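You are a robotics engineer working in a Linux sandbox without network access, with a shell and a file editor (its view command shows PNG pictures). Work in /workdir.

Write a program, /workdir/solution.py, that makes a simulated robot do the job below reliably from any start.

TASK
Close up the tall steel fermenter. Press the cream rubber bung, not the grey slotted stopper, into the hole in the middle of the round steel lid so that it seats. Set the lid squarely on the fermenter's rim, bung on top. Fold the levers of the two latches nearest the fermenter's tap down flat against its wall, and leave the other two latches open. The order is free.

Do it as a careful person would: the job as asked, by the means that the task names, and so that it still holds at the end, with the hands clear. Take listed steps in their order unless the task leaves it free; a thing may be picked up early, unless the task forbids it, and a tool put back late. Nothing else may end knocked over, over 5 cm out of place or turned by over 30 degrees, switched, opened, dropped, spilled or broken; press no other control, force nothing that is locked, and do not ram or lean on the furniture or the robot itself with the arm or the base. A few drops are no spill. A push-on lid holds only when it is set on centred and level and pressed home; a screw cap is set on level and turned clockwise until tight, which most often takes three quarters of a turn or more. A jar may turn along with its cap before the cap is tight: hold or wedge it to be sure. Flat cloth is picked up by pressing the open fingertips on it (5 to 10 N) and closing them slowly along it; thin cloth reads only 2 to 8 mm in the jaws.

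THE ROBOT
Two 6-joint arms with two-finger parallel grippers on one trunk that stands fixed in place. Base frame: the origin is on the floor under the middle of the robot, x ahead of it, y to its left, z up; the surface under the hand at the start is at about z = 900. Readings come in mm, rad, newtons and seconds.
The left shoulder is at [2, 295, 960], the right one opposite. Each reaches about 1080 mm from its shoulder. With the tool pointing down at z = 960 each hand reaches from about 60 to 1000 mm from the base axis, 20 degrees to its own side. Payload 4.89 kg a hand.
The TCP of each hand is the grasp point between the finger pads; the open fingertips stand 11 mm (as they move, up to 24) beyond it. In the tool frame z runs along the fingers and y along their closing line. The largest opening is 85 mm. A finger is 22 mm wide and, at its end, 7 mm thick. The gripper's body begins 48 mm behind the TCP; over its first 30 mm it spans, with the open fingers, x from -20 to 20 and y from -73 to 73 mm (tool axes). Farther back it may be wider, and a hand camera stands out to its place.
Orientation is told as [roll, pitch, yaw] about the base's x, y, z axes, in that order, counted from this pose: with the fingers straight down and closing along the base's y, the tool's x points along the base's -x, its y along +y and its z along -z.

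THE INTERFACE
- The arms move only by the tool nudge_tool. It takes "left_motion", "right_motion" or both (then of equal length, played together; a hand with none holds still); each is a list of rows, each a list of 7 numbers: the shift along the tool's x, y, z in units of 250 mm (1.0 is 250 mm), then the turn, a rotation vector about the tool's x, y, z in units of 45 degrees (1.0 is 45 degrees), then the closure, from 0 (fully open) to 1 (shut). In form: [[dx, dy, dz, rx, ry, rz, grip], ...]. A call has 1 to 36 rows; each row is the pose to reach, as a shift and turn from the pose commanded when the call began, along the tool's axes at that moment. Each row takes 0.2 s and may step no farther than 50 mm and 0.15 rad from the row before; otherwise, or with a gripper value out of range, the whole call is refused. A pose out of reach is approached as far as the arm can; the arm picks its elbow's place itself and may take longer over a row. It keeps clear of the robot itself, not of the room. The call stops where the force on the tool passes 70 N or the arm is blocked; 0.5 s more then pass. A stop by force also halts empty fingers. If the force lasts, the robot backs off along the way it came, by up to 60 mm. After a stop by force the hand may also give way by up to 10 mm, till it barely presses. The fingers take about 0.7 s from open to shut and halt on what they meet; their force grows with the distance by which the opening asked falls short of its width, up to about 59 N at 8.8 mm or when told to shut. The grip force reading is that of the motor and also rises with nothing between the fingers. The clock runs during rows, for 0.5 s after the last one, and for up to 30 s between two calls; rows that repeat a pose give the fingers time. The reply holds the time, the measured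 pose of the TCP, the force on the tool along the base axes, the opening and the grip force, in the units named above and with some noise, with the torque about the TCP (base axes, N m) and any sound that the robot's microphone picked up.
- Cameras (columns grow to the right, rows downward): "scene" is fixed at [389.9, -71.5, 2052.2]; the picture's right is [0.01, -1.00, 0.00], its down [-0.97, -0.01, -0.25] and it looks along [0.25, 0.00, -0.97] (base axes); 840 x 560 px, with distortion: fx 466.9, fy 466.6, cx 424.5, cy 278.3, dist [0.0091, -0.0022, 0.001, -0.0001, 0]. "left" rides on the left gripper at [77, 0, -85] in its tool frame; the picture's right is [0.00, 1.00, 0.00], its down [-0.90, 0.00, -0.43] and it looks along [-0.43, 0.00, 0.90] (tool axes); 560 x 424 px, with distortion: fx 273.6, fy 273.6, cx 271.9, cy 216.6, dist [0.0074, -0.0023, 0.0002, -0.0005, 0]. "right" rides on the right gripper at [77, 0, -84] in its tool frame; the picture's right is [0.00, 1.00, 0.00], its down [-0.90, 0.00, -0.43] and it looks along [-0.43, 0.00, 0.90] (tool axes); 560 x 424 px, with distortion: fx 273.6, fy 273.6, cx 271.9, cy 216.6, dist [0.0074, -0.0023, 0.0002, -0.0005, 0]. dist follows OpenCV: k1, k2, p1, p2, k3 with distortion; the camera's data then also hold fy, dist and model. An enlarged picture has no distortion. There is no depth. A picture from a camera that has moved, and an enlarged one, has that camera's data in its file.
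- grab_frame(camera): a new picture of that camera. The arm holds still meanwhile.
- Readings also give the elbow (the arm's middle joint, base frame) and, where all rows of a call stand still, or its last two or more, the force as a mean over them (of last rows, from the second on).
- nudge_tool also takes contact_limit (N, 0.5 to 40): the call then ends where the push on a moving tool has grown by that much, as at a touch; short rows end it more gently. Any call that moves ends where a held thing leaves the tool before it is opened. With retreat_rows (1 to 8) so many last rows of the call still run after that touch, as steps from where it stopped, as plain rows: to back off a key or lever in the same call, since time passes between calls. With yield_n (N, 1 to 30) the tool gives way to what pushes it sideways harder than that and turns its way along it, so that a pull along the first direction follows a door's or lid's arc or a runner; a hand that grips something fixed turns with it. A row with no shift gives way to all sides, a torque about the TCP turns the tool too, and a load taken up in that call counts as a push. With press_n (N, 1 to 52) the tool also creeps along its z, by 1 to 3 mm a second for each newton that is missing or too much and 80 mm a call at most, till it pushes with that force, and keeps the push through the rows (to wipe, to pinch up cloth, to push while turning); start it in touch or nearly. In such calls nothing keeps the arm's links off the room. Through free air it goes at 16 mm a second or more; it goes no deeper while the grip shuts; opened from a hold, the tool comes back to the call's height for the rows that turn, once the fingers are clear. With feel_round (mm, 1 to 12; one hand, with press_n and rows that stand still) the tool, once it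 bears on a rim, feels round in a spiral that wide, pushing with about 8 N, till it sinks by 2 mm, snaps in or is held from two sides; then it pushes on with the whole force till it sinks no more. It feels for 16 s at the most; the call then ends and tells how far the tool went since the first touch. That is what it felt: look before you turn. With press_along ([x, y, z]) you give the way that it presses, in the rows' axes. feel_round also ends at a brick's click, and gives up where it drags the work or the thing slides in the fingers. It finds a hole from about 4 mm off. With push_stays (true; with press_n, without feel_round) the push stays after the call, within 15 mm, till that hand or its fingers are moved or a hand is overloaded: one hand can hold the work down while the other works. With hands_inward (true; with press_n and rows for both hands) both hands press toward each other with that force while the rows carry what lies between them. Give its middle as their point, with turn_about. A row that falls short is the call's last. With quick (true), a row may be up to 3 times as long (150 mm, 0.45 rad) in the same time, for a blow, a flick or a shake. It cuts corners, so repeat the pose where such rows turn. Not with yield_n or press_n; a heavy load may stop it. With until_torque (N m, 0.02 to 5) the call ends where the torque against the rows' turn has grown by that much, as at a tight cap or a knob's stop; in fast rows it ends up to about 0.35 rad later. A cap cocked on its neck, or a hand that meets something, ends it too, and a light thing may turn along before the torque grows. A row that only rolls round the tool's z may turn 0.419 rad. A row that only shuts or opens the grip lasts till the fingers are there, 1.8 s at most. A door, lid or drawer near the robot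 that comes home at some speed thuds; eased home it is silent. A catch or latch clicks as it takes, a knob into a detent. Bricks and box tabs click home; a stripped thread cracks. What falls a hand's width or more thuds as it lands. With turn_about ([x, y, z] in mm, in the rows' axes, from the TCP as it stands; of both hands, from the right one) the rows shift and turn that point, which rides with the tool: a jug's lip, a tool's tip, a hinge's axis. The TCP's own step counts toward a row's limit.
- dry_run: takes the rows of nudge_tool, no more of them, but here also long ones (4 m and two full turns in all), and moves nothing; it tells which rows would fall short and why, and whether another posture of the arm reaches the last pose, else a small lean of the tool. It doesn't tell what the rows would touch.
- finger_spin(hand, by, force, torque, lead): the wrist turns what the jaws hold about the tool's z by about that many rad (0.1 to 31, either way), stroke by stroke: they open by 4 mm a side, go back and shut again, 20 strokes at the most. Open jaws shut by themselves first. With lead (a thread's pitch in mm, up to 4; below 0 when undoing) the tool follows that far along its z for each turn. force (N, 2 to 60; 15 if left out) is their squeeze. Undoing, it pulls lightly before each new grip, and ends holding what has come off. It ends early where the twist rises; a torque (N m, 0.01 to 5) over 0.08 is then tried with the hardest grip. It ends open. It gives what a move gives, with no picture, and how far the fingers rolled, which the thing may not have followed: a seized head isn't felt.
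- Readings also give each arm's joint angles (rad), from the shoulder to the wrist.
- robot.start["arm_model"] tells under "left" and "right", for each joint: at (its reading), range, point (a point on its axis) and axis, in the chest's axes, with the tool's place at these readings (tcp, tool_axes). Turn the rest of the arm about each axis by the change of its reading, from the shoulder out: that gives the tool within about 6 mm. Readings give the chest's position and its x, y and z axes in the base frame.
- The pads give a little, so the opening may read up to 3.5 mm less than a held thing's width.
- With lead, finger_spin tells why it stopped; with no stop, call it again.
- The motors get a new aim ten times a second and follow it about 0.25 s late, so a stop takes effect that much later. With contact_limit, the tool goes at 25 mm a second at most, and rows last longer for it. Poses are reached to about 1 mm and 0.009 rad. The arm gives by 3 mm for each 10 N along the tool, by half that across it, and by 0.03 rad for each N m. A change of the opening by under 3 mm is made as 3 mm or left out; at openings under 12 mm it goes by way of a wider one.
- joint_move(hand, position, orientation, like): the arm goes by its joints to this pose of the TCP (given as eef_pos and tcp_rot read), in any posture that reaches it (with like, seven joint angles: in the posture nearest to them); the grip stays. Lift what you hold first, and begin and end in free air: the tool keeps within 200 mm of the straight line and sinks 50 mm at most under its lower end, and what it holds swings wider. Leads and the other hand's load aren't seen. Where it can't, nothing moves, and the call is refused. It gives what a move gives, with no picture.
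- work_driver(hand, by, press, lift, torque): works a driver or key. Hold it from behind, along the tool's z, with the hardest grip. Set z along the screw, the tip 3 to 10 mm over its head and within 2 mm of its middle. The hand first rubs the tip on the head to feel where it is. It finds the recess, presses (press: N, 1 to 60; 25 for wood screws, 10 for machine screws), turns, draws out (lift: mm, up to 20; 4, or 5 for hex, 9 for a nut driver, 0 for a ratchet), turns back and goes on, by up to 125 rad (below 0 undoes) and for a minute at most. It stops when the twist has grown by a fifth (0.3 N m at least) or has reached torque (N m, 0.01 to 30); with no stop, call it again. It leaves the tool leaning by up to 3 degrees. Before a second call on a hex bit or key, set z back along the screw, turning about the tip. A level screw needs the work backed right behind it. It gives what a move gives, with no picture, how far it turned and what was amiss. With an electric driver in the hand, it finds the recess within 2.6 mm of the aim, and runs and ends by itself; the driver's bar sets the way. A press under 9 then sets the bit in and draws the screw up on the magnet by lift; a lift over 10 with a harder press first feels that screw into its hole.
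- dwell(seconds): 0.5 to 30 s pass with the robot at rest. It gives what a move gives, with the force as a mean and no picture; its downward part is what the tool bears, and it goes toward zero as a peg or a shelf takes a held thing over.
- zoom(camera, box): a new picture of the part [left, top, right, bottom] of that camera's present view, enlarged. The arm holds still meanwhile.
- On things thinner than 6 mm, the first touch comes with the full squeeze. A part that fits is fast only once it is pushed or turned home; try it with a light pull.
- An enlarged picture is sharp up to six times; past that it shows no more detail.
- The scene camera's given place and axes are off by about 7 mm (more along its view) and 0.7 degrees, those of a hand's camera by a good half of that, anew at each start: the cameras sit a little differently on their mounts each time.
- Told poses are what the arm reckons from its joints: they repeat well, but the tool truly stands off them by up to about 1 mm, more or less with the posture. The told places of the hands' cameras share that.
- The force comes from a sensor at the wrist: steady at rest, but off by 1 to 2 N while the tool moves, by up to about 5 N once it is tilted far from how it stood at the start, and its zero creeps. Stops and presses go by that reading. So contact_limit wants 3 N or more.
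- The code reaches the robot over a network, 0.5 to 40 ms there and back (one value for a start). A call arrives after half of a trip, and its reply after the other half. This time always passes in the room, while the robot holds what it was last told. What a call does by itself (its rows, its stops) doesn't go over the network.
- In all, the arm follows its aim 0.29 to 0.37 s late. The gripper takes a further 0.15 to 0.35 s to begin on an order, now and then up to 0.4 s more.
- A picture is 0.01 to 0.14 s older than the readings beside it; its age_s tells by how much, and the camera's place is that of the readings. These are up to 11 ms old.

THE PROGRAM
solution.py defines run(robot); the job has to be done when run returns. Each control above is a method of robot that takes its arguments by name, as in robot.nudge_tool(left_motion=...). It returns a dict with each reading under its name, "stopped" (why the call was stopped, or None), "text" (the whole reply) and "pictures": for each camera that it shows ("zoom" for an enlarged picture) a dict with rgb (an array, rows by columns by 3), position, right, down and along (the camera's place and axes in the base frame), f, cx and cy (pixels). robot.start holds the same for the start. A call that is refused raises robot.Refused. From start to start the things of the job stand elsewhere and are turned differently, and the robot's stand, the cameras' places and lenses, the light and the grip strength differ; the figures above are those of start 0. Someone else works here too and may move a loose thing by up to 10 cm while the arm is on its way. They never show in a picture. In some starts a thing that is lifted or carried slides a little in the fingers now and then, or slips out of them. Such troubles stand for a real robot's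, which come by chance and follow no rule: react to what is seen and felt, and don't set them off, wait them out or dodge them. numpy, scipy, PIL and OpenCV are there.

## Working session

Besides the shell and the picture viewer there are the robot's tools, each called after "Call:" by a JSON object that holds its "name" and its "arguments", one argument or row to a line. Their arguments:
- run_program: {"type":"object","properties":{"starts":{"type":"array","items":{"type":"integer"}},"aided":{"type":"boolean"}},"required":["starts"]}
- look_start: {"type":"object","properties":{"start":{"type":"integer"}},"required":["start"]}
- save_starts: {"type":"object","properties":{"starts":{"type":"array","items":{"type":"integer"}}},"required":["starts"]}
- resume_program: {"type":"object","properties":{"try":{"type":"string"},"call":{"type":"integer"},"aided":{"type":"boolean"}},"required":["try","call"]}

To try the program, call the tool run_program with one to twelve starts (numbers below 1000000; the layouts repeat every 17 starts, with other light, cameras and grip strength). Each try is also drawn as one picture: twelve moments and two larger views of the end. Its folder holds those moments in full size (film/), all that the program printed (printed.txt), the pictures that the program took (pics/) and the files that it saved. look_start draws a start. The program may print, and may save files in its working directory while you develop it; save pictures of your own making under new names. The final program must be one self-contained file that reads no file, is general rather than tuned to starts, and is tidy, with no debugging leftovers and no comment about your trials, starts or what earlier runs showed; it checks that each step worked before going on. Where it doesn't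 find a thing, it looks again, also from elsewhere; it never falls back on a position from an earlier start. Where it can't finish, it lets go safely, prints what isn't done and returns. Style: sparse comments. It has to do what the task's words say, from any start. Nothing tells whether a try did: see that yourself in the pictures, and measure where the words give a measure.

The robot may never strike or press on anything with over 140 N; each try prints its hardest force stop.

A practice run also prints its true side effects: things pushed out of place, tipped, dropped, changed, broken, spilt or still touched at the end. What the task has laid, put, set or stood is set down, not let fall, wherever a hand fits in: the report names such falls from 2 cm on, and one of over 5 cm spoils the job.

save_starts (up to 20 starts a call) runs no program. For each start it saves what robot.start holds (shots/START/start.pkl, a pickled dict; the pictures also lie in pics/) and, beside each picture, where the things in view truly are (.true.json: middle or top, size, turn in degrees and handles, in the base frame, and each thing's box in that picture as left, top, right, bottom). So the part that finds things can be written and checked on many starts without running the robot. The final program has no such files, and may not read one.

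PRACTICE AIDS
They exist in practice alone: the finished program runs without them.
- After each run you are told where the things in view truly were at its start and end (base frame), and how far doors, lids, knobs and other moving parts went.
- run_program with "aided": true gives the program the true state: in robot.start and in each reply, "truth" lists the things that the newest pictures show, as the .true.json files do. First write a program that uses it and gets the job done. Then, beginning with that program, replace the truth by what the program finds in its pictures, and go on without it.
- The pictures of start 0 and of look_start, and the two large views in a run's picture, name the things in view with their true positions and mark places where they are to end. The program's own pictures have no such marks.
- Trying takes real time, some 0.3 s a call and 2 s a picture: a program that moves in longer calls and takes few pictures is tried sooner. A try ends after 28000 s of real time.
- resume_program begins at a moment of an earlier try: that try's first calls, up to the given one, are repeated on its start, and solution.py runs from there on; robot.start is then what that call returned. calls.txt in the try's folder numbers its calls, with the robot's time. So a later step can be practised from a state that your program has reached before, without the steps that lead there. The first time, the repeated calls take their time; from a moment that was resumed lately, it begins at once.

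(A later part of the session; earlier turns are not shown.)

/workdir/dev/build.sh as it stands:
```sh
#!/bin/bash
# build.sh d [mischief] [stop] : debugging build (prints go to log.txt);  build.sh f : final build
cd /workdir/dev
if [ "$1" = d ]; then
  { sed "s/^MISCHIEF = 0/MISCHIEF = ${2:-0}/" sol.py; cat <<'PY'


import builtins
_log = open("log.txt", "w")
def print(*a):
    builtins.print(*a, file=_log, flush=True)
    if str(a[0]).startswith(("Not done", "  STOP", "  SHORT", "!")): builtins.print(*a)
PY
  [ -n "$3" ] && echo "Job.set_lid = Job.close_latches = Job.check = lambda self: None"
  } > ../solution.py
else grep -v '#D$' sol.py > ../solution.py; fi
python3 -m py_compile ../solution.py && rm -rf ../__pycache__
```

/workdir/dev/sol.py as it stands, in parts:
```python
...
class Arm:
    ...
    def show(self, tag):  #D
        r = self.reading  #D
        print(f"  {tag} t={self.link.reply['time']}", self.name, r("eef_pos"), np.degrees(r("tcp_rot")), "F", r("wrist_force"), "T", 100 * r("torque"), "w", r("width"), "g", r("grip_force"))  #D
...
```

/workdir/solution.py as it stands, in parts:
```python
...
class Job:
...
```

View /workdir/v/ends2.png

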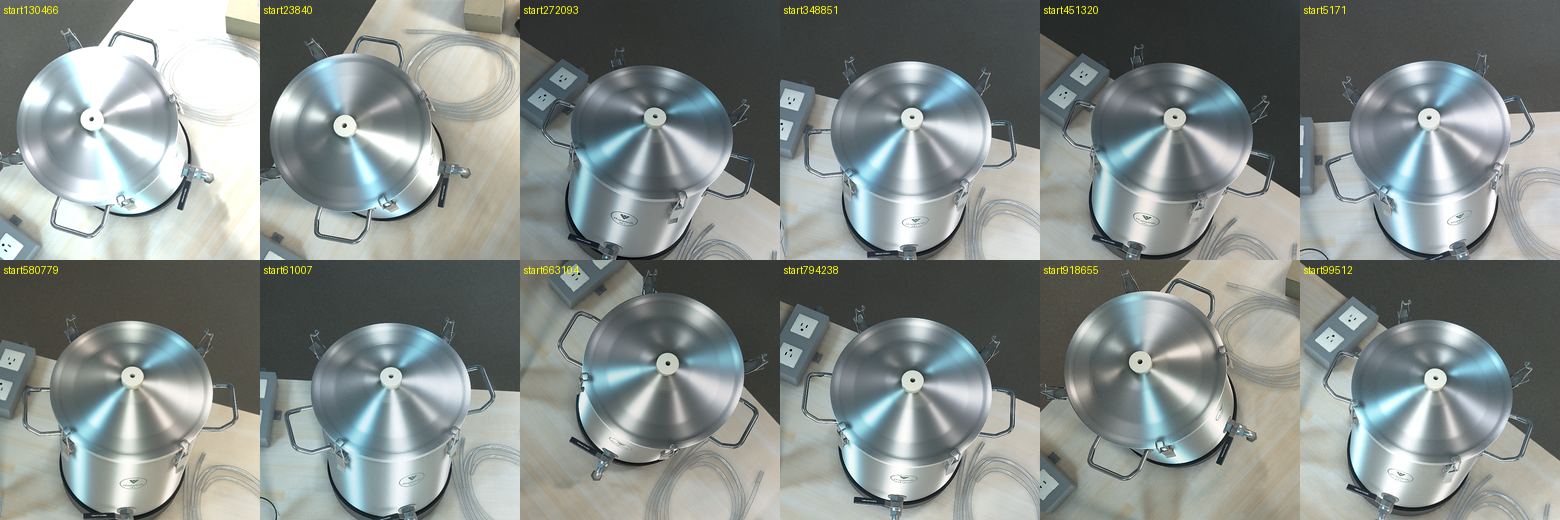

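View /workdir/v/slow.png

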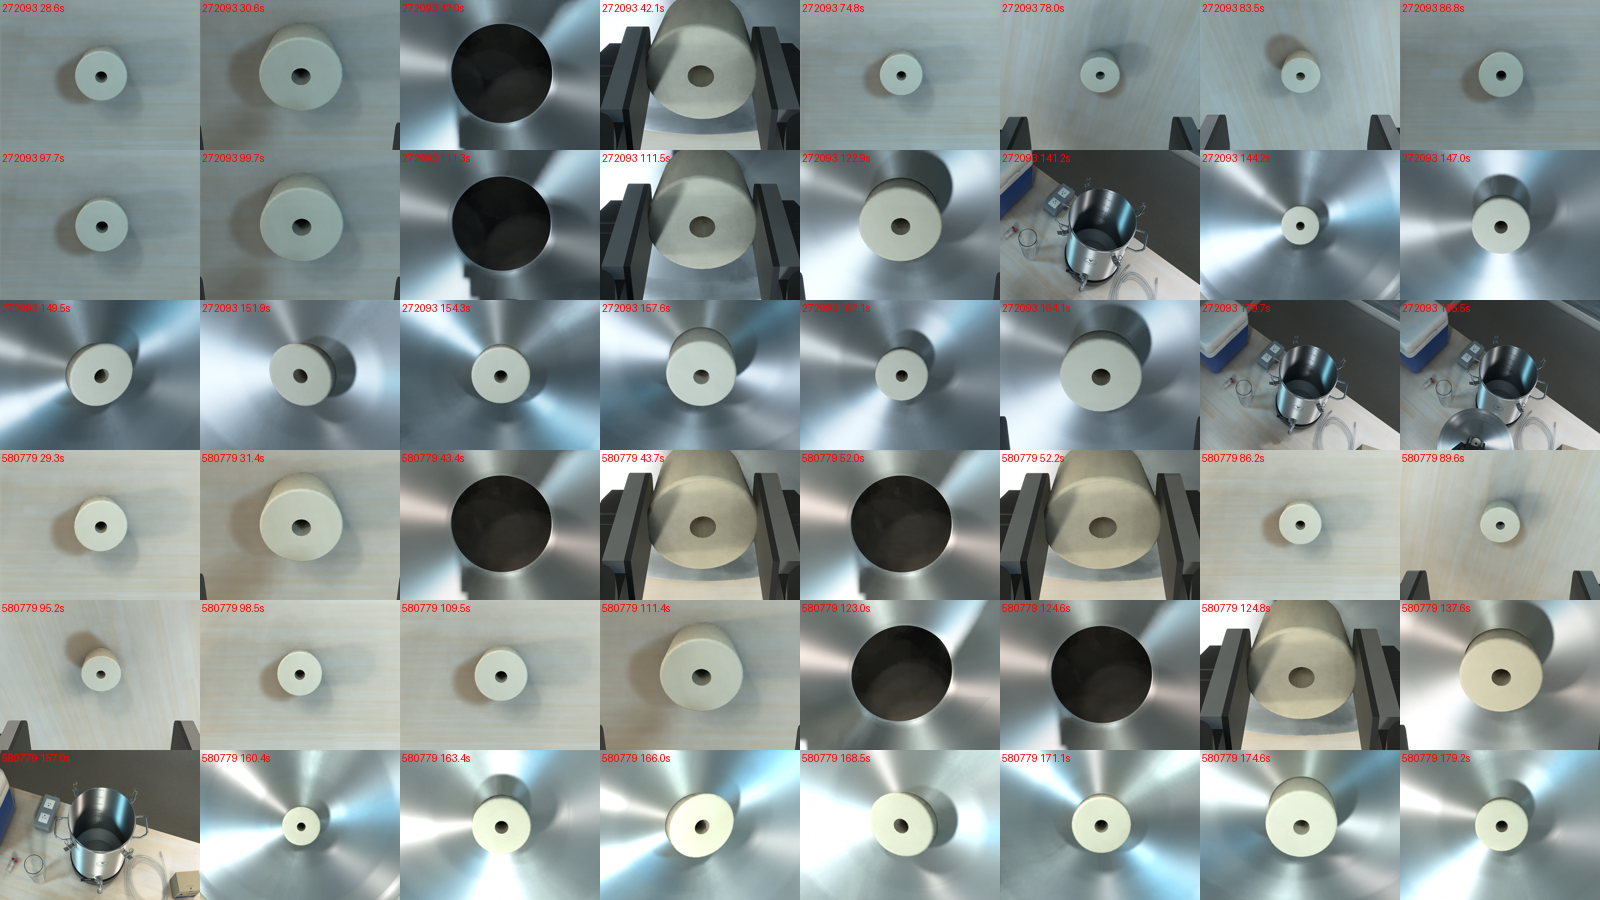

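```bash
cd /workdir/runs; cp ../solution.py ../dev/final_29.py; sed -n 26,50p 043_start272093/calls.txt | tr '\n' ';'; echo; sed -n 26,50p 043_start580779/calls.txt | tr '\n' ';'; cd ../dev; ./build.sh d; cat >> ../solution.py <<'E'

def run(robot):
    job = Job(robot)
    job.left.show("now")
    r = robot.grab_frame(camera="left")
    print([(t["name"], t.get("centre"), t.get("tilt"), t.get("foot_top_z")) for t in r["truth"]])
    r = robot.grab_frame(camera="scene")
    print([(t["name"], t.get("centre"), t.get("foot_top_z")) for t in r["truth"]])
E
```

```text
26 25.4 s nudge_tool;27 28.4 s nudge_tool;28 28.4 s grab_frame;29 28.6 s zoom;30 30.2 s nudge_tool;31 30.2 s grab_frame;32 30.6 s zoom;33 33.8 s nudge_tool;34 36.0 s nudge_tool;35 37.6 s nudge_tool;36 41.6 s nudge_tool;37 41.6 s grab_frame;38 42.0 s zoom;39 42.0 s grab_frame;40 42.1 s zoom;41 44.0 s nudge_tool;42 45.2 s nudge_tool;43 46.8 s nudge_tool;44 48.0 s nudge_tool;45 49.3 s nudge_tool;46 53.5 s nudge_tool;47 54.7 s nudge_tool;48 59.7 s nudge_tool;49 61.5 s nudge_tool;50 63.0 s nudge_tool;
26 26.1 s nudge_tool;27 29.2 s nudge_tool;28 29.2 s grab_frame;29 29.3 s zoom;30 31.1 s nudge_tool;31 31.1 s grab_frame;32 31.4 s zoom;33 34.7 s nudge_tool;34 37.3 s nudge_tool;35 39.0 s nudge_tool;36 43.2 s nudge_tool;37 43.2 s grab_frame;38 43.4 s zoom;39 43.5 s grab_frame;40 43.7 s zoom;41 45.7 s nudge_tool;42 47.0 s nudge_tool;43 48.7 s nudge_tool;44 50.0 s nudge_tool;45 51.7 s nudge_tool;46 51.7 s grab_frame;47 52.0 s zoom;48 52.1 s grab_frame;49 52.2 s zoom;50 54.3 s nudge_tool;
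```

```bash
cp /workdir/dev/final_29.py /workdir/solution.py; rm -rf /workdir/__pycache__; cd /workdir; ls; wc solution.py; cat solution.py | sed -n 1,420p
```

```text
dev
pics
runs
shots
solution.py
start0
v
 1093  5838 48953 solution.py
"""Closes the fermenter: seats the bung in the lid, sets the lid on the rim, folds the two latches by the tap."""
import re
from functools import cached_property, lru_cache

import cv2
import numpy as np
from scipy.optimize import least_squares, minimize
from scipy.spatial.transform import Rotation as Rot

UP = np.array([0.0, 0.0, 1.0])
FLAT = np.array([1.0, 1.0, 0.0])

# Sizes of the things, in mm.
BENCH = np.array([650.0, 0.0, 900.0])
BUNG_HEIGHT, WIDE_RADIUS, NARROW_RADIUS, BORE_RADIUS = 25.0, 17.7, 15.3, 4.2
LID_HEIGHT, LID_RADIUS, LID_OVERLAP = 31.0, 135.5, 6.0
HOLE_HEIGHT, HOLE_RADIUS, RESTING_HEIGHT, SEATED_HEIGHT = 29.2, 16.5, 43.8, 42.6
RIM_HEIGHT, PIVOT_RADIUS, PIVOT_DEPTH = 317.0, 136.5, 34.0

# Openings of the jaws, and places in the tool frame.
READY, LIGHT_GRIP = 60.0, 31.0
BUNG_IN_HAND = np.array([0.0, 0.0, 12.0])
SHUT_TIP = np.array([0.0, 0.0, 24.0])
SHUT_CORNER = np.array([12.0, 0.0, 24.0])
UPPER_CORNER = np.array([-11.0, 0.0, 24.0])
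LOWER_CORNER = np.array([6.0, 0.0, 18.0])
LID_TILT, LATCH_TILT = 50.0, 45.0
LIFT_DISTANCE, LID_CLEARANCE = 360.0, 42.0

# Views that fix a hand camera's mount: turn, tilt and the mark's place in the tool frame.
MOUNT_VIEWS = [(0, 0, (0, 0, 280)), (-55, 0, (0, 0, 140)), (-20, 0, (30, 95, 140)),
               (20, 0, (30, -95, 140)), (55, 0, (0, 0, 140)), (0, 40, (90, 0, 140))]


class Trouble(Exception):
    """The job cannot go on."""


class Mishap(Exception):
    """A try at placing the lid has to be begun again."""


def radial(degrees):
    angle = np.radians(degrees)
    return np.stack([np.cos(angle), np.sin(angle), np.zeros_like(angle)], -1)


def azimuth(vector):
    return float(np.degrees(np.arctan2(vector[1], vector[0])))


def angle_between(a, b):
    return np.abs((a - b + 180) % 360 - 180)


def apart(a, b):
    return float(np.linalg.norm((a - b) * FLAT))


def unit(vector):
    return vector / (np.linalg.norm(vector, axis=-1, keepdims=True) + 1e-9)


def directions(count):
    """Unit vectors spread evenly over the sphere."""
    z = np.linspace(1, -1, count)[:, None]
    return radial(137.508 * np.arange(count)) * np.sqrt(1 - z ** 2) + z * UP


def at_height(point, z):
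    return point * FLAT + z * UP


def tool(heading=0.0, tilt=0.0):
    """Tool axes with the fingers leaning by tilt from straight down toward heading."""
    return Rot.from_euler("yz", [-tilt, heading], degrees=True).as_matrix() @ np.diag([-1.0, 1.0, -1.0])


class View:
    """A picture with its camera; mount is a correction (shift, turn) in the camera's own axes."""

    def __init__(self, pic, mount=None):
        mount = np.zeros(6) if mount is None else mount
        axes = np.array([pic["right"], pic["down"], pic["along"]], float).T
        self.pic, self.blurred = pic, {}
        self.size = np.array(pic["rgb"].shape[1::-1])
        self.origin = np.asarray(pic["position"], float) + axes @ mount[:3]
        self.axes = axes @ Rot.from_rotvec(mount[3:]).as_matrix()
        self.focal = np.array([pic["f"], pic.get("fy") or pic["f"]])
        self.middle = np.array([pic["cx"], pic["cy"]])
        self.dist = np.zeros(5) if pic.get("dist") is None else np.asarray(pic["dist"], float)

    def project(self, points):
        c = (np.asarray(points, float) - self.origin) @ self.axes
        depth = np.maximum(c[..., 2], 1e-3)
        x, y = np.clip(c[..., 0] / depth, -2, 2), np.clip(c[..., 1] / depth, -2, 2)
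        k1, k2, p1, p2, k3 = self.dist
        r2 = x * x + y * y
        gain = 1 + r2 * (k1 + r2 * (k2 + r2 * k3))
        bent = np.stack([x * gain + 2 * p1 * x * y + p2 * (r2 + 2 * x * x),
                         y * gain + 2 * p2 * x * y + p1 * (r2 + 2 * y * y)], -1)
        return bent * self.focal + self.middle

    def light(self, blur=0.7):
        """The picture's log brightness, blurred by about so many pixels."""
        blur = max(round(blur, 1), 0.7)
        if blur not in self.blurred:
            self.blurred[blur] = cv2.GaussianBlur(np.log(np.float32(self.pic["rgb"]).mean(-1) + 25), (0, 0), blur)
        return self.blurred[blur]

    @cached_property
    def glare(self):
        """1 where the picture is white all around, so that no edge can show."""
        return cv2.erode(np.float32(self.light(1.0) > np.log(250 + 25)), np.ones((3, 3)))

    def sample(self, image, points):
        uv = np.float32(self.project(points))
        return cv2.remap(image, uv[..., 0], uv[..., 1], cv2.INTER_LINEAR, borderMode=cv2.BORDER_REPLICATE)

    def holds(self, points):
        uv = self.project(points)
        return np.all((uv > 2) & (uv < self.size - 3), -1)

    def pixel_size(self, point):
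        return max(float((point - self.origin) @ self.axes[:, 2]), 50.0) / self.focal[0]

    def on_level(self, points, z):
        rays = points - self.origin
        return self.origin + rays * (z - self.origin[2]) / rays[..., 2:]

    def box(self, point, times):
        half = self.size / (2 * times)
        middle = np.clip(self.project(point), half, self.size - half)
        return [int(v) for v in (*(middle - half), *(middle + half))]


# An outline is a pair of arrays: points of a thing's edges and their level normals.

def circle(radius, z=0.0, start=0.0, end=360.0, count=48):
    normals = radial(np.linspace(start, end, count, endpoint=False))
    return radius * normals + z * UP, normals


def curve(points):
    return points, unit(np.cross(UP, np.gradient(points, axis=0)))


def stroke(a, b, count=12):
    return curve(np.linspace(a, b, count))


def scaled(outline, scales):
    return [(outline[0] * scale, outline[1]) for scale in scales]


def join(*outlines):
    return tuple(np.concatenate(part) for part in zip(*outlines))


def both_sides(outline):
    return join(outline, tuple(part * [1, -1, 1] for part in outline))


# Fittings as seen from the rim's centre when they point along x.
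LEVER_TIP = join(both_sides(stroke((166, 8.3, -24.7), (178, 8.3, -21.5), 6)),
                 stroke((179.3, -6, -21), (179.3, 6, -21), 8))
OPEN_LEVER = join(LEVER_TIP, both_sides(stroke((146, 8.3, -30), (164, 8.3, -25.2), 8)))
TAP_HANDLE = join(stroke((141, -28, -197), (141, -82, -197)), stroke((154, -28, -197), (154, -82, -197)))
TAP_BODY = both_sides(join(stroke((135, 10.5, -212), (165, 10.5, -212)), stroke((170, 6.5, -215), (192, 6.5, -222))))


def rim_outline(away):
    return join(circle(129.5, -1, away - 110, away + 110, 150), circle(125.7, -1, away + 70, away + 290, 150))


def lid_outline(away):
    """The lid's edge, counted from its foot."""
    return join(circle(LID_RADIUS, 9, away - 90, away + 90, 150), circle(LID_RADIUS, 1.2, away + 90, away + 270, 150))


def bung_outline(view, centre, axis):
    """The edges that a camera sees of a bung whose narrow end points along axis."""
    eye = view.origin - centre
    u = unit(eye - (eye @ axis) * axis)
    v = np.cross(axis, u)
    taper = (WIDE_RADIUS - NARROW_RADIUS) / BUNG_HEIGHT
    side = np.arccos(np.clip((HOLE_RADIUS - taper * (eye @ axis)) / max(eye @ u, 1e-6), -1, 1))

    def arc(end, radius, span, count):
        angles = np.linspace(-span, span, count)[:, None]
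        return end * BUNG_HEIGHT / 2 * axis + radius * (np.cos(angles) * u + np.sin(angles) * v)

    edges, tips = [], []
    for end, radius in ((-1, WIDE_RADIUS), (1, NARROW_RADIUS)):
        if end * (eye @ axis) > BUNG_HEIGHT / 2:
            edges += [arc(end, radius, 3.05, 36), arc(end, BORE_RADIUS, 2.9, 12)]
        elif side > 0.3:
            edges.append(arc(end, radius, 0.95 * side, 18))
        tips.append(arc(end, radius, side, 2))
    if abs(unit(eye) @ axis) < 0.95:
        edges += [np.linspace(a, b, 10)[1:-1] for a, b in zip(*tips)]
    return join(*(curve(view.on_level(centre + edge, centre[2]) - centre) for edge in edges))


def edge_strength(along, across, floor):
    """-1 to 1: how clearly the brightness changes along an edge's normal rather than across it."""
    return along / np.sqrt(along ** 2 + 2 * across ** 2 + floor ** 2)


def match(view, centre, outlines, reach, grid, dark=False, floor=0.06, count=12, in_glare=0.0):
    """Slides outlines over the level of centre; gives place, score and outline number of the best fits.
    in_glare is the score of those parts of an outline that are lost in glare."""
    flats = [(view.on_level(centre + points, centre[2]) - centre)[:, :2] for points, _ in outlines]
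    span = int(np.ceil(reach / grid))
    size = 2 * span + 1
    half = span + int(max(np.abs(flat).max() for flat in flats) / grid) + 4
    steps = np.arange(-half, half + 1) * grid
    plane = centre + np.stack(np.broadcast_arrays(steps[:, None], steps[None, :], 0.0), -1)
    pixel = view.pixel_size(centre)
    seen = view.holds(plane) * max(pixel, grid) / grid
    gx, gy = (np.float32(g * seen) for g in np.gradient(view.sample(view.light(0.8 * grid / pixel), plane)))
    credit = in_glare * view.sample(view.glare, plane) * view.holds(plane)

    @lru_cache(maxsize=None)
    def strengths(direction):
        nx, ny, _ = radial(direction).tolist()
        strength = edge_strength(gx * nx + gy * ny, gx * ny - gy * nx, floor)
        return strength if dark else np.maximum(np.abs(strength), credit)

    best, which = np.full((size, size), -1.0, np.float32), np.zeros((size, size), int)
    for number, (flat, (_, normals)) in enumerate(zip(flats, outlines)):
        bins = np.rint(np.degrees(np.arctan2(normals[:, 1], normals[:, 0])) / 7.5) * 7.5 % (360 if dark else 180)
        corners = np.rint(flat / grid).astype(int) + half - span
        score = sum(strengths(b)[i:i + size, j:j + size] for (i, j), b in zip(corners, bins)) / len(flat)
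        which[score > best] = number
        best = np.maximum(best, score)
    padded = np.pad(best, 1, mode="edge")
    peaks = np.argwhere(best >= cv2.dilate(best, np.ones((9, 9))))
    fits = []
    for i, j in peaks[np.argsort(-best[tuple(peaks.T)])[:count]]:
        di, dj = (0.5 * (high - low) / max(2 * mid - low - high, 1e-6)
                  for low, mid, high in (padded[i:i + 3, j + 1], padded[i + 1, j:j + 3]))
        fits.append((centre + grid * np.array([i - span + di, j - span + dj, 0]), float(best[i, j]), which[i, j]))
    return fits


def edge_score(view, points, normals, step, floor=0.06, in_glare=0.0):
    """Mean edge strength along each row of points, judged over step mm."""
    light = view.light(0.7 * step / view.pixel_size(points[0, 0]))
    along, across = ((view.sample(light, points + step * way) - view.sample(light, points - step * way)) / 2
                     for way in (normals, np.cross(UP, normals)))
    credit = in_glare * view.sample(view.glare, points)
    return np.maximum(np.abs(edge_strength(along, across, floor)), credit).mean(-1)


def turned(points, azimuths):
    return points @ Rot.from_euler("z", -np.reshape(azimuths, (-1, 1)), degrees=True).as_matrix()


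def match_around(view, centre, outline, azimuths):
    """Scores an outline at each of these turns about the upright through centre."""
    points, normals = (turned(part, azimuths) for part in outline)
    return edge_score(view, centre + points, normals, view.pixel_size(centre))


def grid_for(view, centre, reach):
    return max(0.6 * view.pixel_size(centre), reach / 500, 0.25)


# Each finder gives places on the level of centre, likeliest first.

def find_hole(view, centre, reach):
    fine = reach < 10
    outlines = scaled(circle(HOLE_RADIUS, count=64 if fine else 24),
                      np.arange(0.92, 1.09, 0.01) if fine else (0.97, 1.02))
    fits = match(view, centre, outlines, reach, grid_for(view, centre, reach) * (1 if fine else 1.4), True, 0.15)
    return [place for place, score, _ in fits if score > 0.7]


def find_bung(view, centre, reach):
    """Finds the wide face of an upright bung."""
    fine = reach < 10
    grid = grid_for(view, centre, reach)
    bores = scaled(circle(BORE_RADIUS, count=48 if fine else 12), np.arange(0.9, 1.16, 0.05) if fine else (1.0,))
    tops = scaled(circle(WIDE_RADIUS), np.arange(0.94, 1.07, 0.01 if fine else 0.03))
    fits = []
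    for bore, bore_score, _ in match(view, centre, bores, reach, grid, True, 0.15 if grid > 1 else 0.03):
        top, top_score, _ = match(view, bore, tops, 1.2, min(grid, 0.6), floor=0.02, in_glare=0.65)[0]
        fits.append((bore_score * top_score, (bore + top) / 2))
    fits.sort(key=lambda fit: -fit[0])
    return [place for score, place in fits if score > 0.5]


def match_tumbled(view, centre, reach):
    """Places on the level of centre where a pale bung may lie, any way up, each with its score and axis."""
    axes = directions(300)
    outlines = [bung_outline(view, centre, axis) for axis in axes]
    fits = match(view, centre, outlines, reach, max(reach / 250, 0.7), floor=0.02, count=400, in_glare=0.45)
    light, face = view.light(), circle(9, count=12)[0][None]
    dim = np.median(light) - 0.3
    return [(place, score, axes[number]) for place, score, number in fits
            if score > 0.55 and np.median(view.sample(light, place + face)) > dim]


def change(before, after, place):
    """How much the brightness of a bung-sized spot differs between two views from the same camera."""
    spot = place + np.stack([circle(radius, count=16)[0] for radius in (6, 12, 18)])
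    old, new = (view.sample(view.light(3 / view.pixel_size(place)), spot) for view in (before, after))
    return float(np.abs(new - old).mean())


def fit_bung(views, centre):
    """Middle, axis and score of the bung near centre that best explains all the views."""
    def cost(x, step):
        outlines = [bung_outline(view, x[:3], unit(x[3:])) for view in views]
        return -np.mean([edge_score(view, x[:3] + points[None], normals[None], step, 0.02, 0.5)
                         for view, (points, normals) in zip(views, outlines)])

    def refine(x, step):
        simplex = np.vstack([x, x + 1.5 * step * np.eye(6)])
        return minimize(cost, x, (step,), "Nelder-Mead", options=dict(initial_simplex=simplex, maxfev=200)).x

    guesses = [min((np.r_[view.on_level(place, centre[2] + rise), 20 * axis] for rise in range(-14, 22, 2)),
                   key=lambda x: cost(x, 1.5))
               for view in views for place, _, axis in match_tumbled(view, centre, 30)[:3]]
    if not guesses:
        return centre, -UP, 0.0
    guesses.sort(key=lambda x: cost(x, 1.5))
    guesses = guesses[:2] + [np.r_[guesses[0][:3], 20 * UP]]
    fits = [refine(refine(np.r_[x[:3], sign * x[3:]], 1.2), 0.5) for x in guesses for sign in (1, -1)]
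    best = refine(min(fits, key=lambda x: cost(x, 0.5)), 0.5)
    return best[:3], unit(best[3:]), -cost(best, 0.5)


def is_cream(view, place):
    """Tells the bung's plain pale face from a grey or slotted one."""
    light = view.light()
    face = view.sample(light, place + np.stack([circle(radius)[0] for radius in (8, 10, 12)])).mean(0)
    bench = view.sample(light, place + circle(40)[0][None])
    slot = np.max((np.roll(face, 5) + np.roll(face, -5)) / 2 - face)
    return np.median(face) > np.median(bench) - 0.12 and slot < 0.25


def find_free_bung(view, centre, reach):
    return [place for place in find_bung(view, centre, reach) if is_cream(view, place)]


def find_rim(view, centre, reach):
    fits = match(view, centre, scaled(circle(128, count=72), (0.98, 1.0, 1.02)), reach, 3)
    return [place for place, score, _ in fits if score > 0.66]


def match_levers(view, rim):
    """Scores four open levers round this place at each quarter of a degree from 0 to 90."""
    return match_around(view, rim, OPEN_LEVER, np.arange(0, 360, 0.25)).reshape(4, -1).mean(0)


def find_latches(view, rim):
    """The azimuths of the four open latches, those nearest the tap first; None if they aren't clear to see."""
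    turns, levers = np.arange(0, 360, 0.25), match_levers(view, rim)
    handle = turned(np.concatenate([stroke((x, -32, -197), (x, -80, -197))[0] for x in (144, 151)]), turns)
    taps = np.zeros(len(turns))
    for centre in rim + np.outer((-8, -4, 0, 4, 8), UP):
        darkness = np.median(view.light()) - np.median(view.sample(view.light(), centre + handle), 1)
        edges = match_around(view, centre, TAP_HANDLE, turns) * match_around(view, centre, TAP_BODY, turns)
        taps = np.maximum(taps, edges * np.clip(2 * darkness, 0, 1))
    if levers.max() < 0.35 or taps.max() < 0.2:
        return None
    return sorted(turns[levers.argmax()] + 90 * np.arange(4), key=lambda a: angle_between(a, turns[taps.argmax()]))


class Link:
    """The robot, with its latest readings and all it has heard."""

    def __init__(self, robot):
        self.robot, self.reply, self.sounds = robot, robot.start, []

    def call(self, name, **arguments):
        self.reply = getattr(self.robot, name)(**arguments)
        for line in self.reply["text"].splitlines():
            if line.startswith("heard"):
                self.sounds += re.findall("click|snap|pop", line)
        return self.reply["stopped"]

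    def last_heard(self, *sounds):
        return next((sound for sound in reversed(self.sounds) if sound in sounds), None)

    def picture(self, camera, mount=None):
        return View(self.robot.grab_frame(camera=camera)["pictures"][camera], mount)

    def enlarged(self, camera, box, mount=None):
        return View(self.robot.zoom(camera=camera, box=box)["pictures"]["zoom"], mount)


class Arm:
    def __init__(self, link, name):
        start = link.robot.start
        self.link, self.name = link, name
        self.side = 1 if name == "left" else -1
        self.base = np.add(start["arm_model"][name]["point"][0], start["chest position"])
        self.home = np.array([300.0, 430.0 * self.side, 1300.0])
        self.grip = 1 - min(self.reading("width") / 85, 1.0)
        self.mount = None

    def reading(self, key):
        return np.array(self.link.reply[f"{self.name}_{key}"], float)

    @property
    def position(self):
        return self.reading("eef_pos")

    @property
    def axes(self):
        return Rot.from_euler("xyz", self.reading("tcp_rot")).as_matrix() @ tool()

    @property
    def holding(self):
        """Whether the bung is between the fingers."""
        return self.reading("grip_force") > 1.5 and 27 < self.reading("width") < 39
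```

```bash
cd /workdir; sed -n 420,780p solution.py
```

```text
    def bearing(self, point):
        return azimuth(point - self.base)

    def sideways(self, tilt):
        """Tool axes with the wrist leaning out to the arm's own side; the camera is underneath if tilt > 0."""
        return tool(-90 * self.side * np.sign(tilt), tilt)

    def follow(self, poses, **options):
        """Runs through the poses in one call; returns why it stopped early, if it did."""
        origin, frame = self.position, self.axes
        rows = [[*map(float, (position - origin) @ frame / 250),
                 *map(float, Rot.from_matrix(frame.T @ axes).as_rotvec() / (np.pi / 4)), float(self.grip)]
                for position, axes in poses]
        return self.link.call("nudge_tool", **{f"{self.name}_motion": rows}, **options)

    def go(self, position, axes=None, step=40.0, turn=0.12, **options):
        """Moves straight to a pose and settles there; returns why it stopped early, if it did."""
        axes = self.axes if axes is None else axes
        for _ in range(4):
            origin, frame = self.position, self.axes
            twist = Rot.from_matrix(frame.T @ axes).as_rotvec()
            count = int(max(np.linalg.norm(position - origin) / step, np.linalg.norm(twist) / turn)) + 1
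            shares = np.minimum(np.arange(1, count + 3) / count, 1)[:36]
            stop = self.follow([(origin + (position - origin) * share,
                                 frame @ Rot.from_rotvec(twist * share).as_matrix()) for share in shares], **options)
            if stop or np.linalg.norm(self.position - position) < 5 and shares[-1] == 1:
                return stop
        return "out of reach"

    def lift(self, height, **options):
        return self.go(self.position + height * UP, **options)

    def lower_to_touch(self, position, axes, force=4.0):
        """Creeps down to position; tells whether it met something on the way."""
        return bool(self.go(position, axes, step=2.5, contact_limit=force))

    def jaws(self, opening):
        self.grip = 1 - opening / 85
        for _ in range(3):
            if not self.follow([(self.position, self.axes)] * 3):
                break

    def release(self, rise):
        self.jaws(READY)
        self.lift(rise)

    def press(self, touch, axes):
        """Presses down hard with shut fingers if they meet something at about this place; tells whether they did."""
        self.jaws(0)
        self.go(touch + 8 * UP, axes, step=15, contact_limit=6)
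        met = self.lower_to_touch(touch - 5 * UP, axes) and self.position[2] < touch[2] + 3
        if met:
            # The arm gives more along the tool than across it.
            self.follow([(self.position, axes)] * 14, press_n=52, press_along=unit(-UP @ axes * [1, 1, 1.4]).tolist())
        self.go(touch + 40 * UP, axes)
        return met

    def steady_force(self):
        self.link.call("dwell", seconds=0.5)
        return self.reading("wrist_force")

    def park(self):
        if np.linalg.norm(self.position - self.home) > 10:
            if self.position[2] < self.home[2] - 200:
                self.go(at_height(self.position, self.home[2] - 180))
            self.go(self.home, tool())

    def sight(self, finder, guess, reach=130):
        """Finds a mark in the hand camera, first in the whole picture, then enlarged; gives place and view."""
        wide = self.link.picture(self.name, self.mount)
        for place in finder(wide, guess, reach)[:3]:
            near = self.link.enlarged(self.name, wide.box(place, 4), self.mount)
            for exact in finder(near, place, 4)[:1]:
                return exact, near
        return None, None


class Job:
    def __init__(self, robot):
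        self.link = Link(robot)
        self.left, self.right = Arm(self.link, "left"), Arm(self.link, "right")
        self.table = BENCH[2]
        self.lid = self.bung = self.spot = self.before = None
        self.rim = self.seen_rim = self.latches = None

    def park(self):
        self.left.park()
        self.right.park()

    def let_go(self):
        for arm in (self.left, self.right):
            if arm.holding:
                arm.lower_to_touch(at_height(arm.position, self.table + 20), arm.axes, 7)
                arm.release(60)
        self.park()

    def use(self, arm):
        (self.right if arm is self.left else self.left).park()
        return arm

    def arm_for(self, point):
        return self.use(self.left if point[1] > 0 else self.right)

    def keep_off(self, position, distance=300.0):
        """The nearest place that is at least this far from the fermenter's axis."""
        return position + max(distance - apart(position, self.rim), 0) * radial(azimuth(position - self.rim))

    def in_front(self, place):
        """Whether a place lies between the robot and the fermenter, with room for a hand."""
        return (self.rim - place) @ unit(self.rim * FLAT) > 235 and place[0] > 220 and abs(place[1]) < 550

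    # Looking

    def scene(self, centre, width):
        """An enlarged scene picture that shows at least this many mm around centre."""
        wide = self.link.picture("scene")
        return self.link.enlarged("scene", wide.box(centre, wide.size[1] * wide.pixel_size(centre) / width))

    def overviews(self):
        """Views of the bench: from the scene camera, then from the hands."""
        self.park()
        yield self.link.picture("scene")
        for arm in (self.left, self.right):
            self.use(arm)
            for y in (0, 250 * arm.side):
                arm.go(np.array([420, y, self.table + 480]), tool(0, 5))
                yield self.link.picture(arm.name, arm.mount)
        self.park()
        yield self.link.picture("scene")

    def search(self, finder, height, what):
        for view in self.overviews():
            for place in finder(view, at_height(BENCH, self.table + height), 600):
                if finder is find_rim or self.in_front(place):
                    return place
        raise Trouble(f"{what} was not found")

    def fix_mount(self, arm, finder, guess):
        """Sights one mark from several sides and solves for the camera's mount and the mark's place."""
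        sights = []
        for turn, tilt, where in MOUNT_VIEWS:
            axes = tool(arm.bearing(guess) + turn, tilt)
            arm.go(self.keep_off(guess - axes @ where), axes)
            place, view = arm.sight(finder, guess)
            if place is not None:
                sights.append((view.pic, view.project(place)))
                guess = place
            elif not sights:
                return None

        def misses(x):
            views = [(View(pic, x[:6]), uv) for pic, uv in sights]
            return np.concatenate([(view.project(x[6:]) - uv) * view.pixel_size(x[6:]) / 0.3 for view, uv in views]
                                  + [x[:3] / [4, 4, 8], x[3:6] / 0.008])

        fit = least_squares(misses, np.r_[np.zeros(6), guess], x_scale=[1] * 3 + [0.002] * 3 + [1] * 3)
        if len(sights) >= 5 and np.abs(fit.fun).max() < 4:
            arm.mount = fit.x[:6]
            return fit.x[6:]
        return guess

    def prepare(self, arm, finder, height, guess, what):
        """Makes sure that the arm's camera is fixed; returns the mark's place."""
        for _ in range(4):
            if arm.mount is not None:
                return guess
            place = self.fix_mount(arm, finder, guess)
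            guess = self.search(finder, height, what) if place is None else place
        raise Trouble(f"{what} could not be measured")

    def hover(self, arm, finder, height, guess):
        """Brings the open hand just above a mark; returns its exact place, or None if it isn't there."""
        arm.jaws(READY)
        guess = at_height(guess, self.table + height)
        clearance = 65 if apart(arm.position, guess) < 20 else 170
        for _ in range(6):
            arm.go(self.keep_off(guess + clearance * UP, 260), tool())
            place, _ = arm.sight(finder, guess)
            if place is None and clearance > 100:
                return None
            if place is not None and clearance < 100 and apart(place, guess) < 15:
                return place
            clearance, guess = (170, guess) if place is None else (65, place)
        return None

    # The bung

    def free_spot(self):
        """A place on the bench where the bung can be put down."""
        away = radial(azimuth(self.spot - self.lid))
        return at_height(self.spot + max(LID_RADIUS + 50 - apart(self.spot, self.lid), 0) * away, self.table)

    def put_down(self, arm, axes, middle):
        """Sets the held bung, whose middle is at this place in the tool frame, on the bench."""
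        target = self.free_spot() - axes @ middle
        clear = max(arm.position[2], target[2] + LID_HEIGHT + 25)
        if not (arm.go(at_height(arm.position, clear), step=15)
                or arm.go(at_height(target, clear), tool(), step=20, turn=0.1)
                or arm.go(at_height(target, clear), axes, turn=0.1)):
            arm.lower_to_touch(target + 9 * UP, axes, 3)
        self.bung = arm.position + arm.axes @ middle
        arm.release(70)
        arm.go(arm.position, tool())

    def stray_places(self):
        """Where a bung that has got away may be, likeliest first."""
        last = at_height(self.bung, self.table + BUNG_HEIGHT)
        if self.bung[2] < self.table + 50:
            yield last
        self.park()
        view = self.scene(last, 600)
        fits = [fit for fit in match_tumbled(view, last, 280) if self.in_front(fit[0])]
        fits.sort(key=lambda fit: -fit[1] - 0.3 * np.tanh(change(self.before, view, fit[0]) / 0.1))
        yield from [fit[0] for fit in fits[:5]] + [last]
        for view in self.overviews():
            yield from [fit[0] for fit in match_tumbled(view, last, 350) if self.in_front(fit[0])][:2]

    def study_bung(self, arm, place):
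        """The middle and axis of the bung near this place, seen from four sides; None if it isn't there."""
        self.use(arm)
        for _ in range(2):
            views = []
            for heading, aside in ((0, 0), (-75, -40), (75, -40), (0, 25)):
                axes = tool(heading)
                arm.go(self.keep_off(place - axes @ [aside, 0, 150], 280), axes)
                box = self.link.picture(arm.name, arm.mount).box(place, 3)
                views.append(self.link.enlarged(arm.name, box, arm.mount))
            middle, axis, score = fit_bung(views, place)
            if score + 0.1 * np.mean([view.glare for view in views]) < 0.68 or not 9 < middle[2] - self.table < 50:
                return None
            if apart(middle, place) < 28:
                return middle, axis
            place = at_height(middle, place[2])
        return None

    def right_bung(self, arm, middle, axis):
        """Takes a tumbled bung and puts it down upright, or on its side if it stood on its head."""
        lean = np.degrees(np.arccos(np.clip(-axis[2], -1, 1)))
        way = azimuth(axis) if lean > 5 else 0.0
        if lean > 135:
            take, leave = arm.sideways(-50), arm.sideways(40)
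        elif angle_between(way, arm.bearing(middle)) < 100:
            take, leave = tool(way), arm.sideways(-min(lean, 60))
        else:
            take, leave = tool(way + 180), arm.sideways(min(lean, 45))
        target = middle - take @ [0, 0, 15]
        arm.go(target + 100 * UP, tool())
        arm.go(target + 50 * UP, take)
        if arm.go(target, take, step=5, contact_limit=4):
            arm.lift(6)
        held = (middle - arm.position) @ arm.axes
        arm.jaws(LIGHT_GRIP - 1)
        if arm.holding:
            self.put_down(arm, leave, held)
        else:
            arm.release(70)

    def recover_bung(self, arm):
        """Gets a stray bung to stand upright; tells whether it sits in the hole."""
        for _ in range(8):
            arm.release(30)
            pose = next(filter(None, (self.study_bung(arm, place) for place in self.stray_places())), None)
            if pose is None:
                raise Trouble("the bung was lost")
            self.bung, axis = pose
            height = self.bung[2] + BUNG_HEIGHT / 2 - self.table
            if axis[2] < -0.85 and abs(height - BUNG_HEIGHT) < 4.5:
                return False
            if axis[2] < -0.98 and abs(height - RESTING_HEIGHT) < 3 and apart(self.bung, self.lid) < 10:
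                return True
            self.right_bung(arm, self.bung, axis)
        raise Trouble("the bung would not stand upright")

    def pick_bung(self, arm):
        top = self.hover(arm, find_free_bung, BUNG_HEIGHT, self.bung)
        if top is None:
            return False
        self.bung = top
        if not arm.go(top - tool() @ BUNG_IN_HAND, tool(), step=10, contact_limit=6):
            arm.jaws(LIGHT_GRIP)
            if arm.holding:
                return True
        arm.release(60)
        return False

    def held_bung(self, arm):
        """The place of the held bung's top in the tool frame."""
        place, _ = arm.sight(find_bung, arm.position + arm.axes @ BUNG_IN_HAND, 15)
        return None if place is None else (place - arm.position) @ arm.axes

    def carry_to_hole(self, arm, carry):
        """Brings the held bung to where the hand camera has the hole in clear view; tells whether it sees it."""
        for offset in ([45, 0, 0], [45, 0, 0], [-20, 0, 50], [45, 0, 0], [45, 0, 0]):
            if arm.go(at_height(self.lid, carry) + offset, tool(), step=20) or not arm.holding:
                return False
            hole, _ = arm.sight(find_hole, self.lid)
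            if hole is not None:
                moved, self.lid = apart(hole, self.lid), hole
                if moved < 15 and offset[2] == 0:
                    return True
        return False

    def insert_bung(self, arm):
        carry = self.table + LID_HEIGHT + BUNG_HEIGHT + BUNG_IN_HAND[2] + 8
        arm.go(at_height(arm.position, carry), tool(), step=15)
        for aside in ((0, 0, 0), (1.2, 0, 0), (-1.2, 0, 0), (0, 1.2, 0), (0, -1.2, 0)):
            held = self.held_bung(arm) if arm.holding and self.carry_to_hole(arm, carry) else None
            if held is None:
                break
            seat = at_height(self.lid, self.table + RESTING_HEIGHT) + aside - tool() @ held
            if arm.go(at_height(seat, carry - 1), tool(), step=15) or arm.go(at_height(seat, carry - 3), tool()):
                break
            arm.lower_to_touch(seat - 1.5 * UP, tool(), 3)
            if arm.position[2] < seat[2] + 5 and arm.holding:
                arm.release(45)
                self.bung = self.lid
                return True
            arm.go(at_height(arm.position, carry), tool())
            if apart(held, BUNG_IN_HAND) > 2:
                break  # It has slid in the fingers and needs a fresh grip.
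        self.bung = arm.position
        if arm.holding:
            self.put_down(arm, tool(), BUNG_IN_HAND + BUNG_HEIGHT / 2 * UP)
            self.lid = self.search(find_hole, HOLE_HEIGHT, "the lid")
        return False

    def press_bung(self, arm):
        """Presses the bung in the hole home; tells whether it was there to be pressed."""
        for heading in (0, -60 * arm.side):
            top = self.hover(arm, find_bung, RESTING_HEIGHT, self.bung)
            if top is None:
                return False
            self.bung, axes = top, tool(heading)
            if not arm.press(top - axes @ SHUT_TIP, axes):
                return False
            if self.link.last_heard("snap", "pop") == "snap":
                break
        return True

    def work_bung_in(self, arm, in_hole):
        for _ in range(6):
            if (in_hole or self.pick_bung(arm) and self.insert_bung(arm)) and self.press_bung(arm):
                return
            in_hole = self.recover_bung(arm)
        raise Trouble("the bung did not go in")

    def seat_bung(self):
        self.rim = self.search(find_rim, RIM_HEIGHT, "the fermenter")
        self.lid = self.search(find_hole, HOLE_HEIGHT, "the lid")
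        self.spot = self.bung = self.search(find_free_bung, BUNG_HEIGHT, "the bung")
        self.before = self.scene((self.lid + self.spot) / 2, 700)
        arm = self.arm_for(self.bung)
        self.lid = self.prepare(arm, find_hole, HOLE_HEIGHT, self.lid, "the lid")
        self.table = self.lid[2] - HOLE_HEIGHT
        self.work_bung_in(arm, False)

    # The lid. The scene camera compares lid and rim in its own frame, in which the rim is at seen_rim.

    def fermenter_view(self):
        return self.scene(self.rim - 50 * UP, 540)
```

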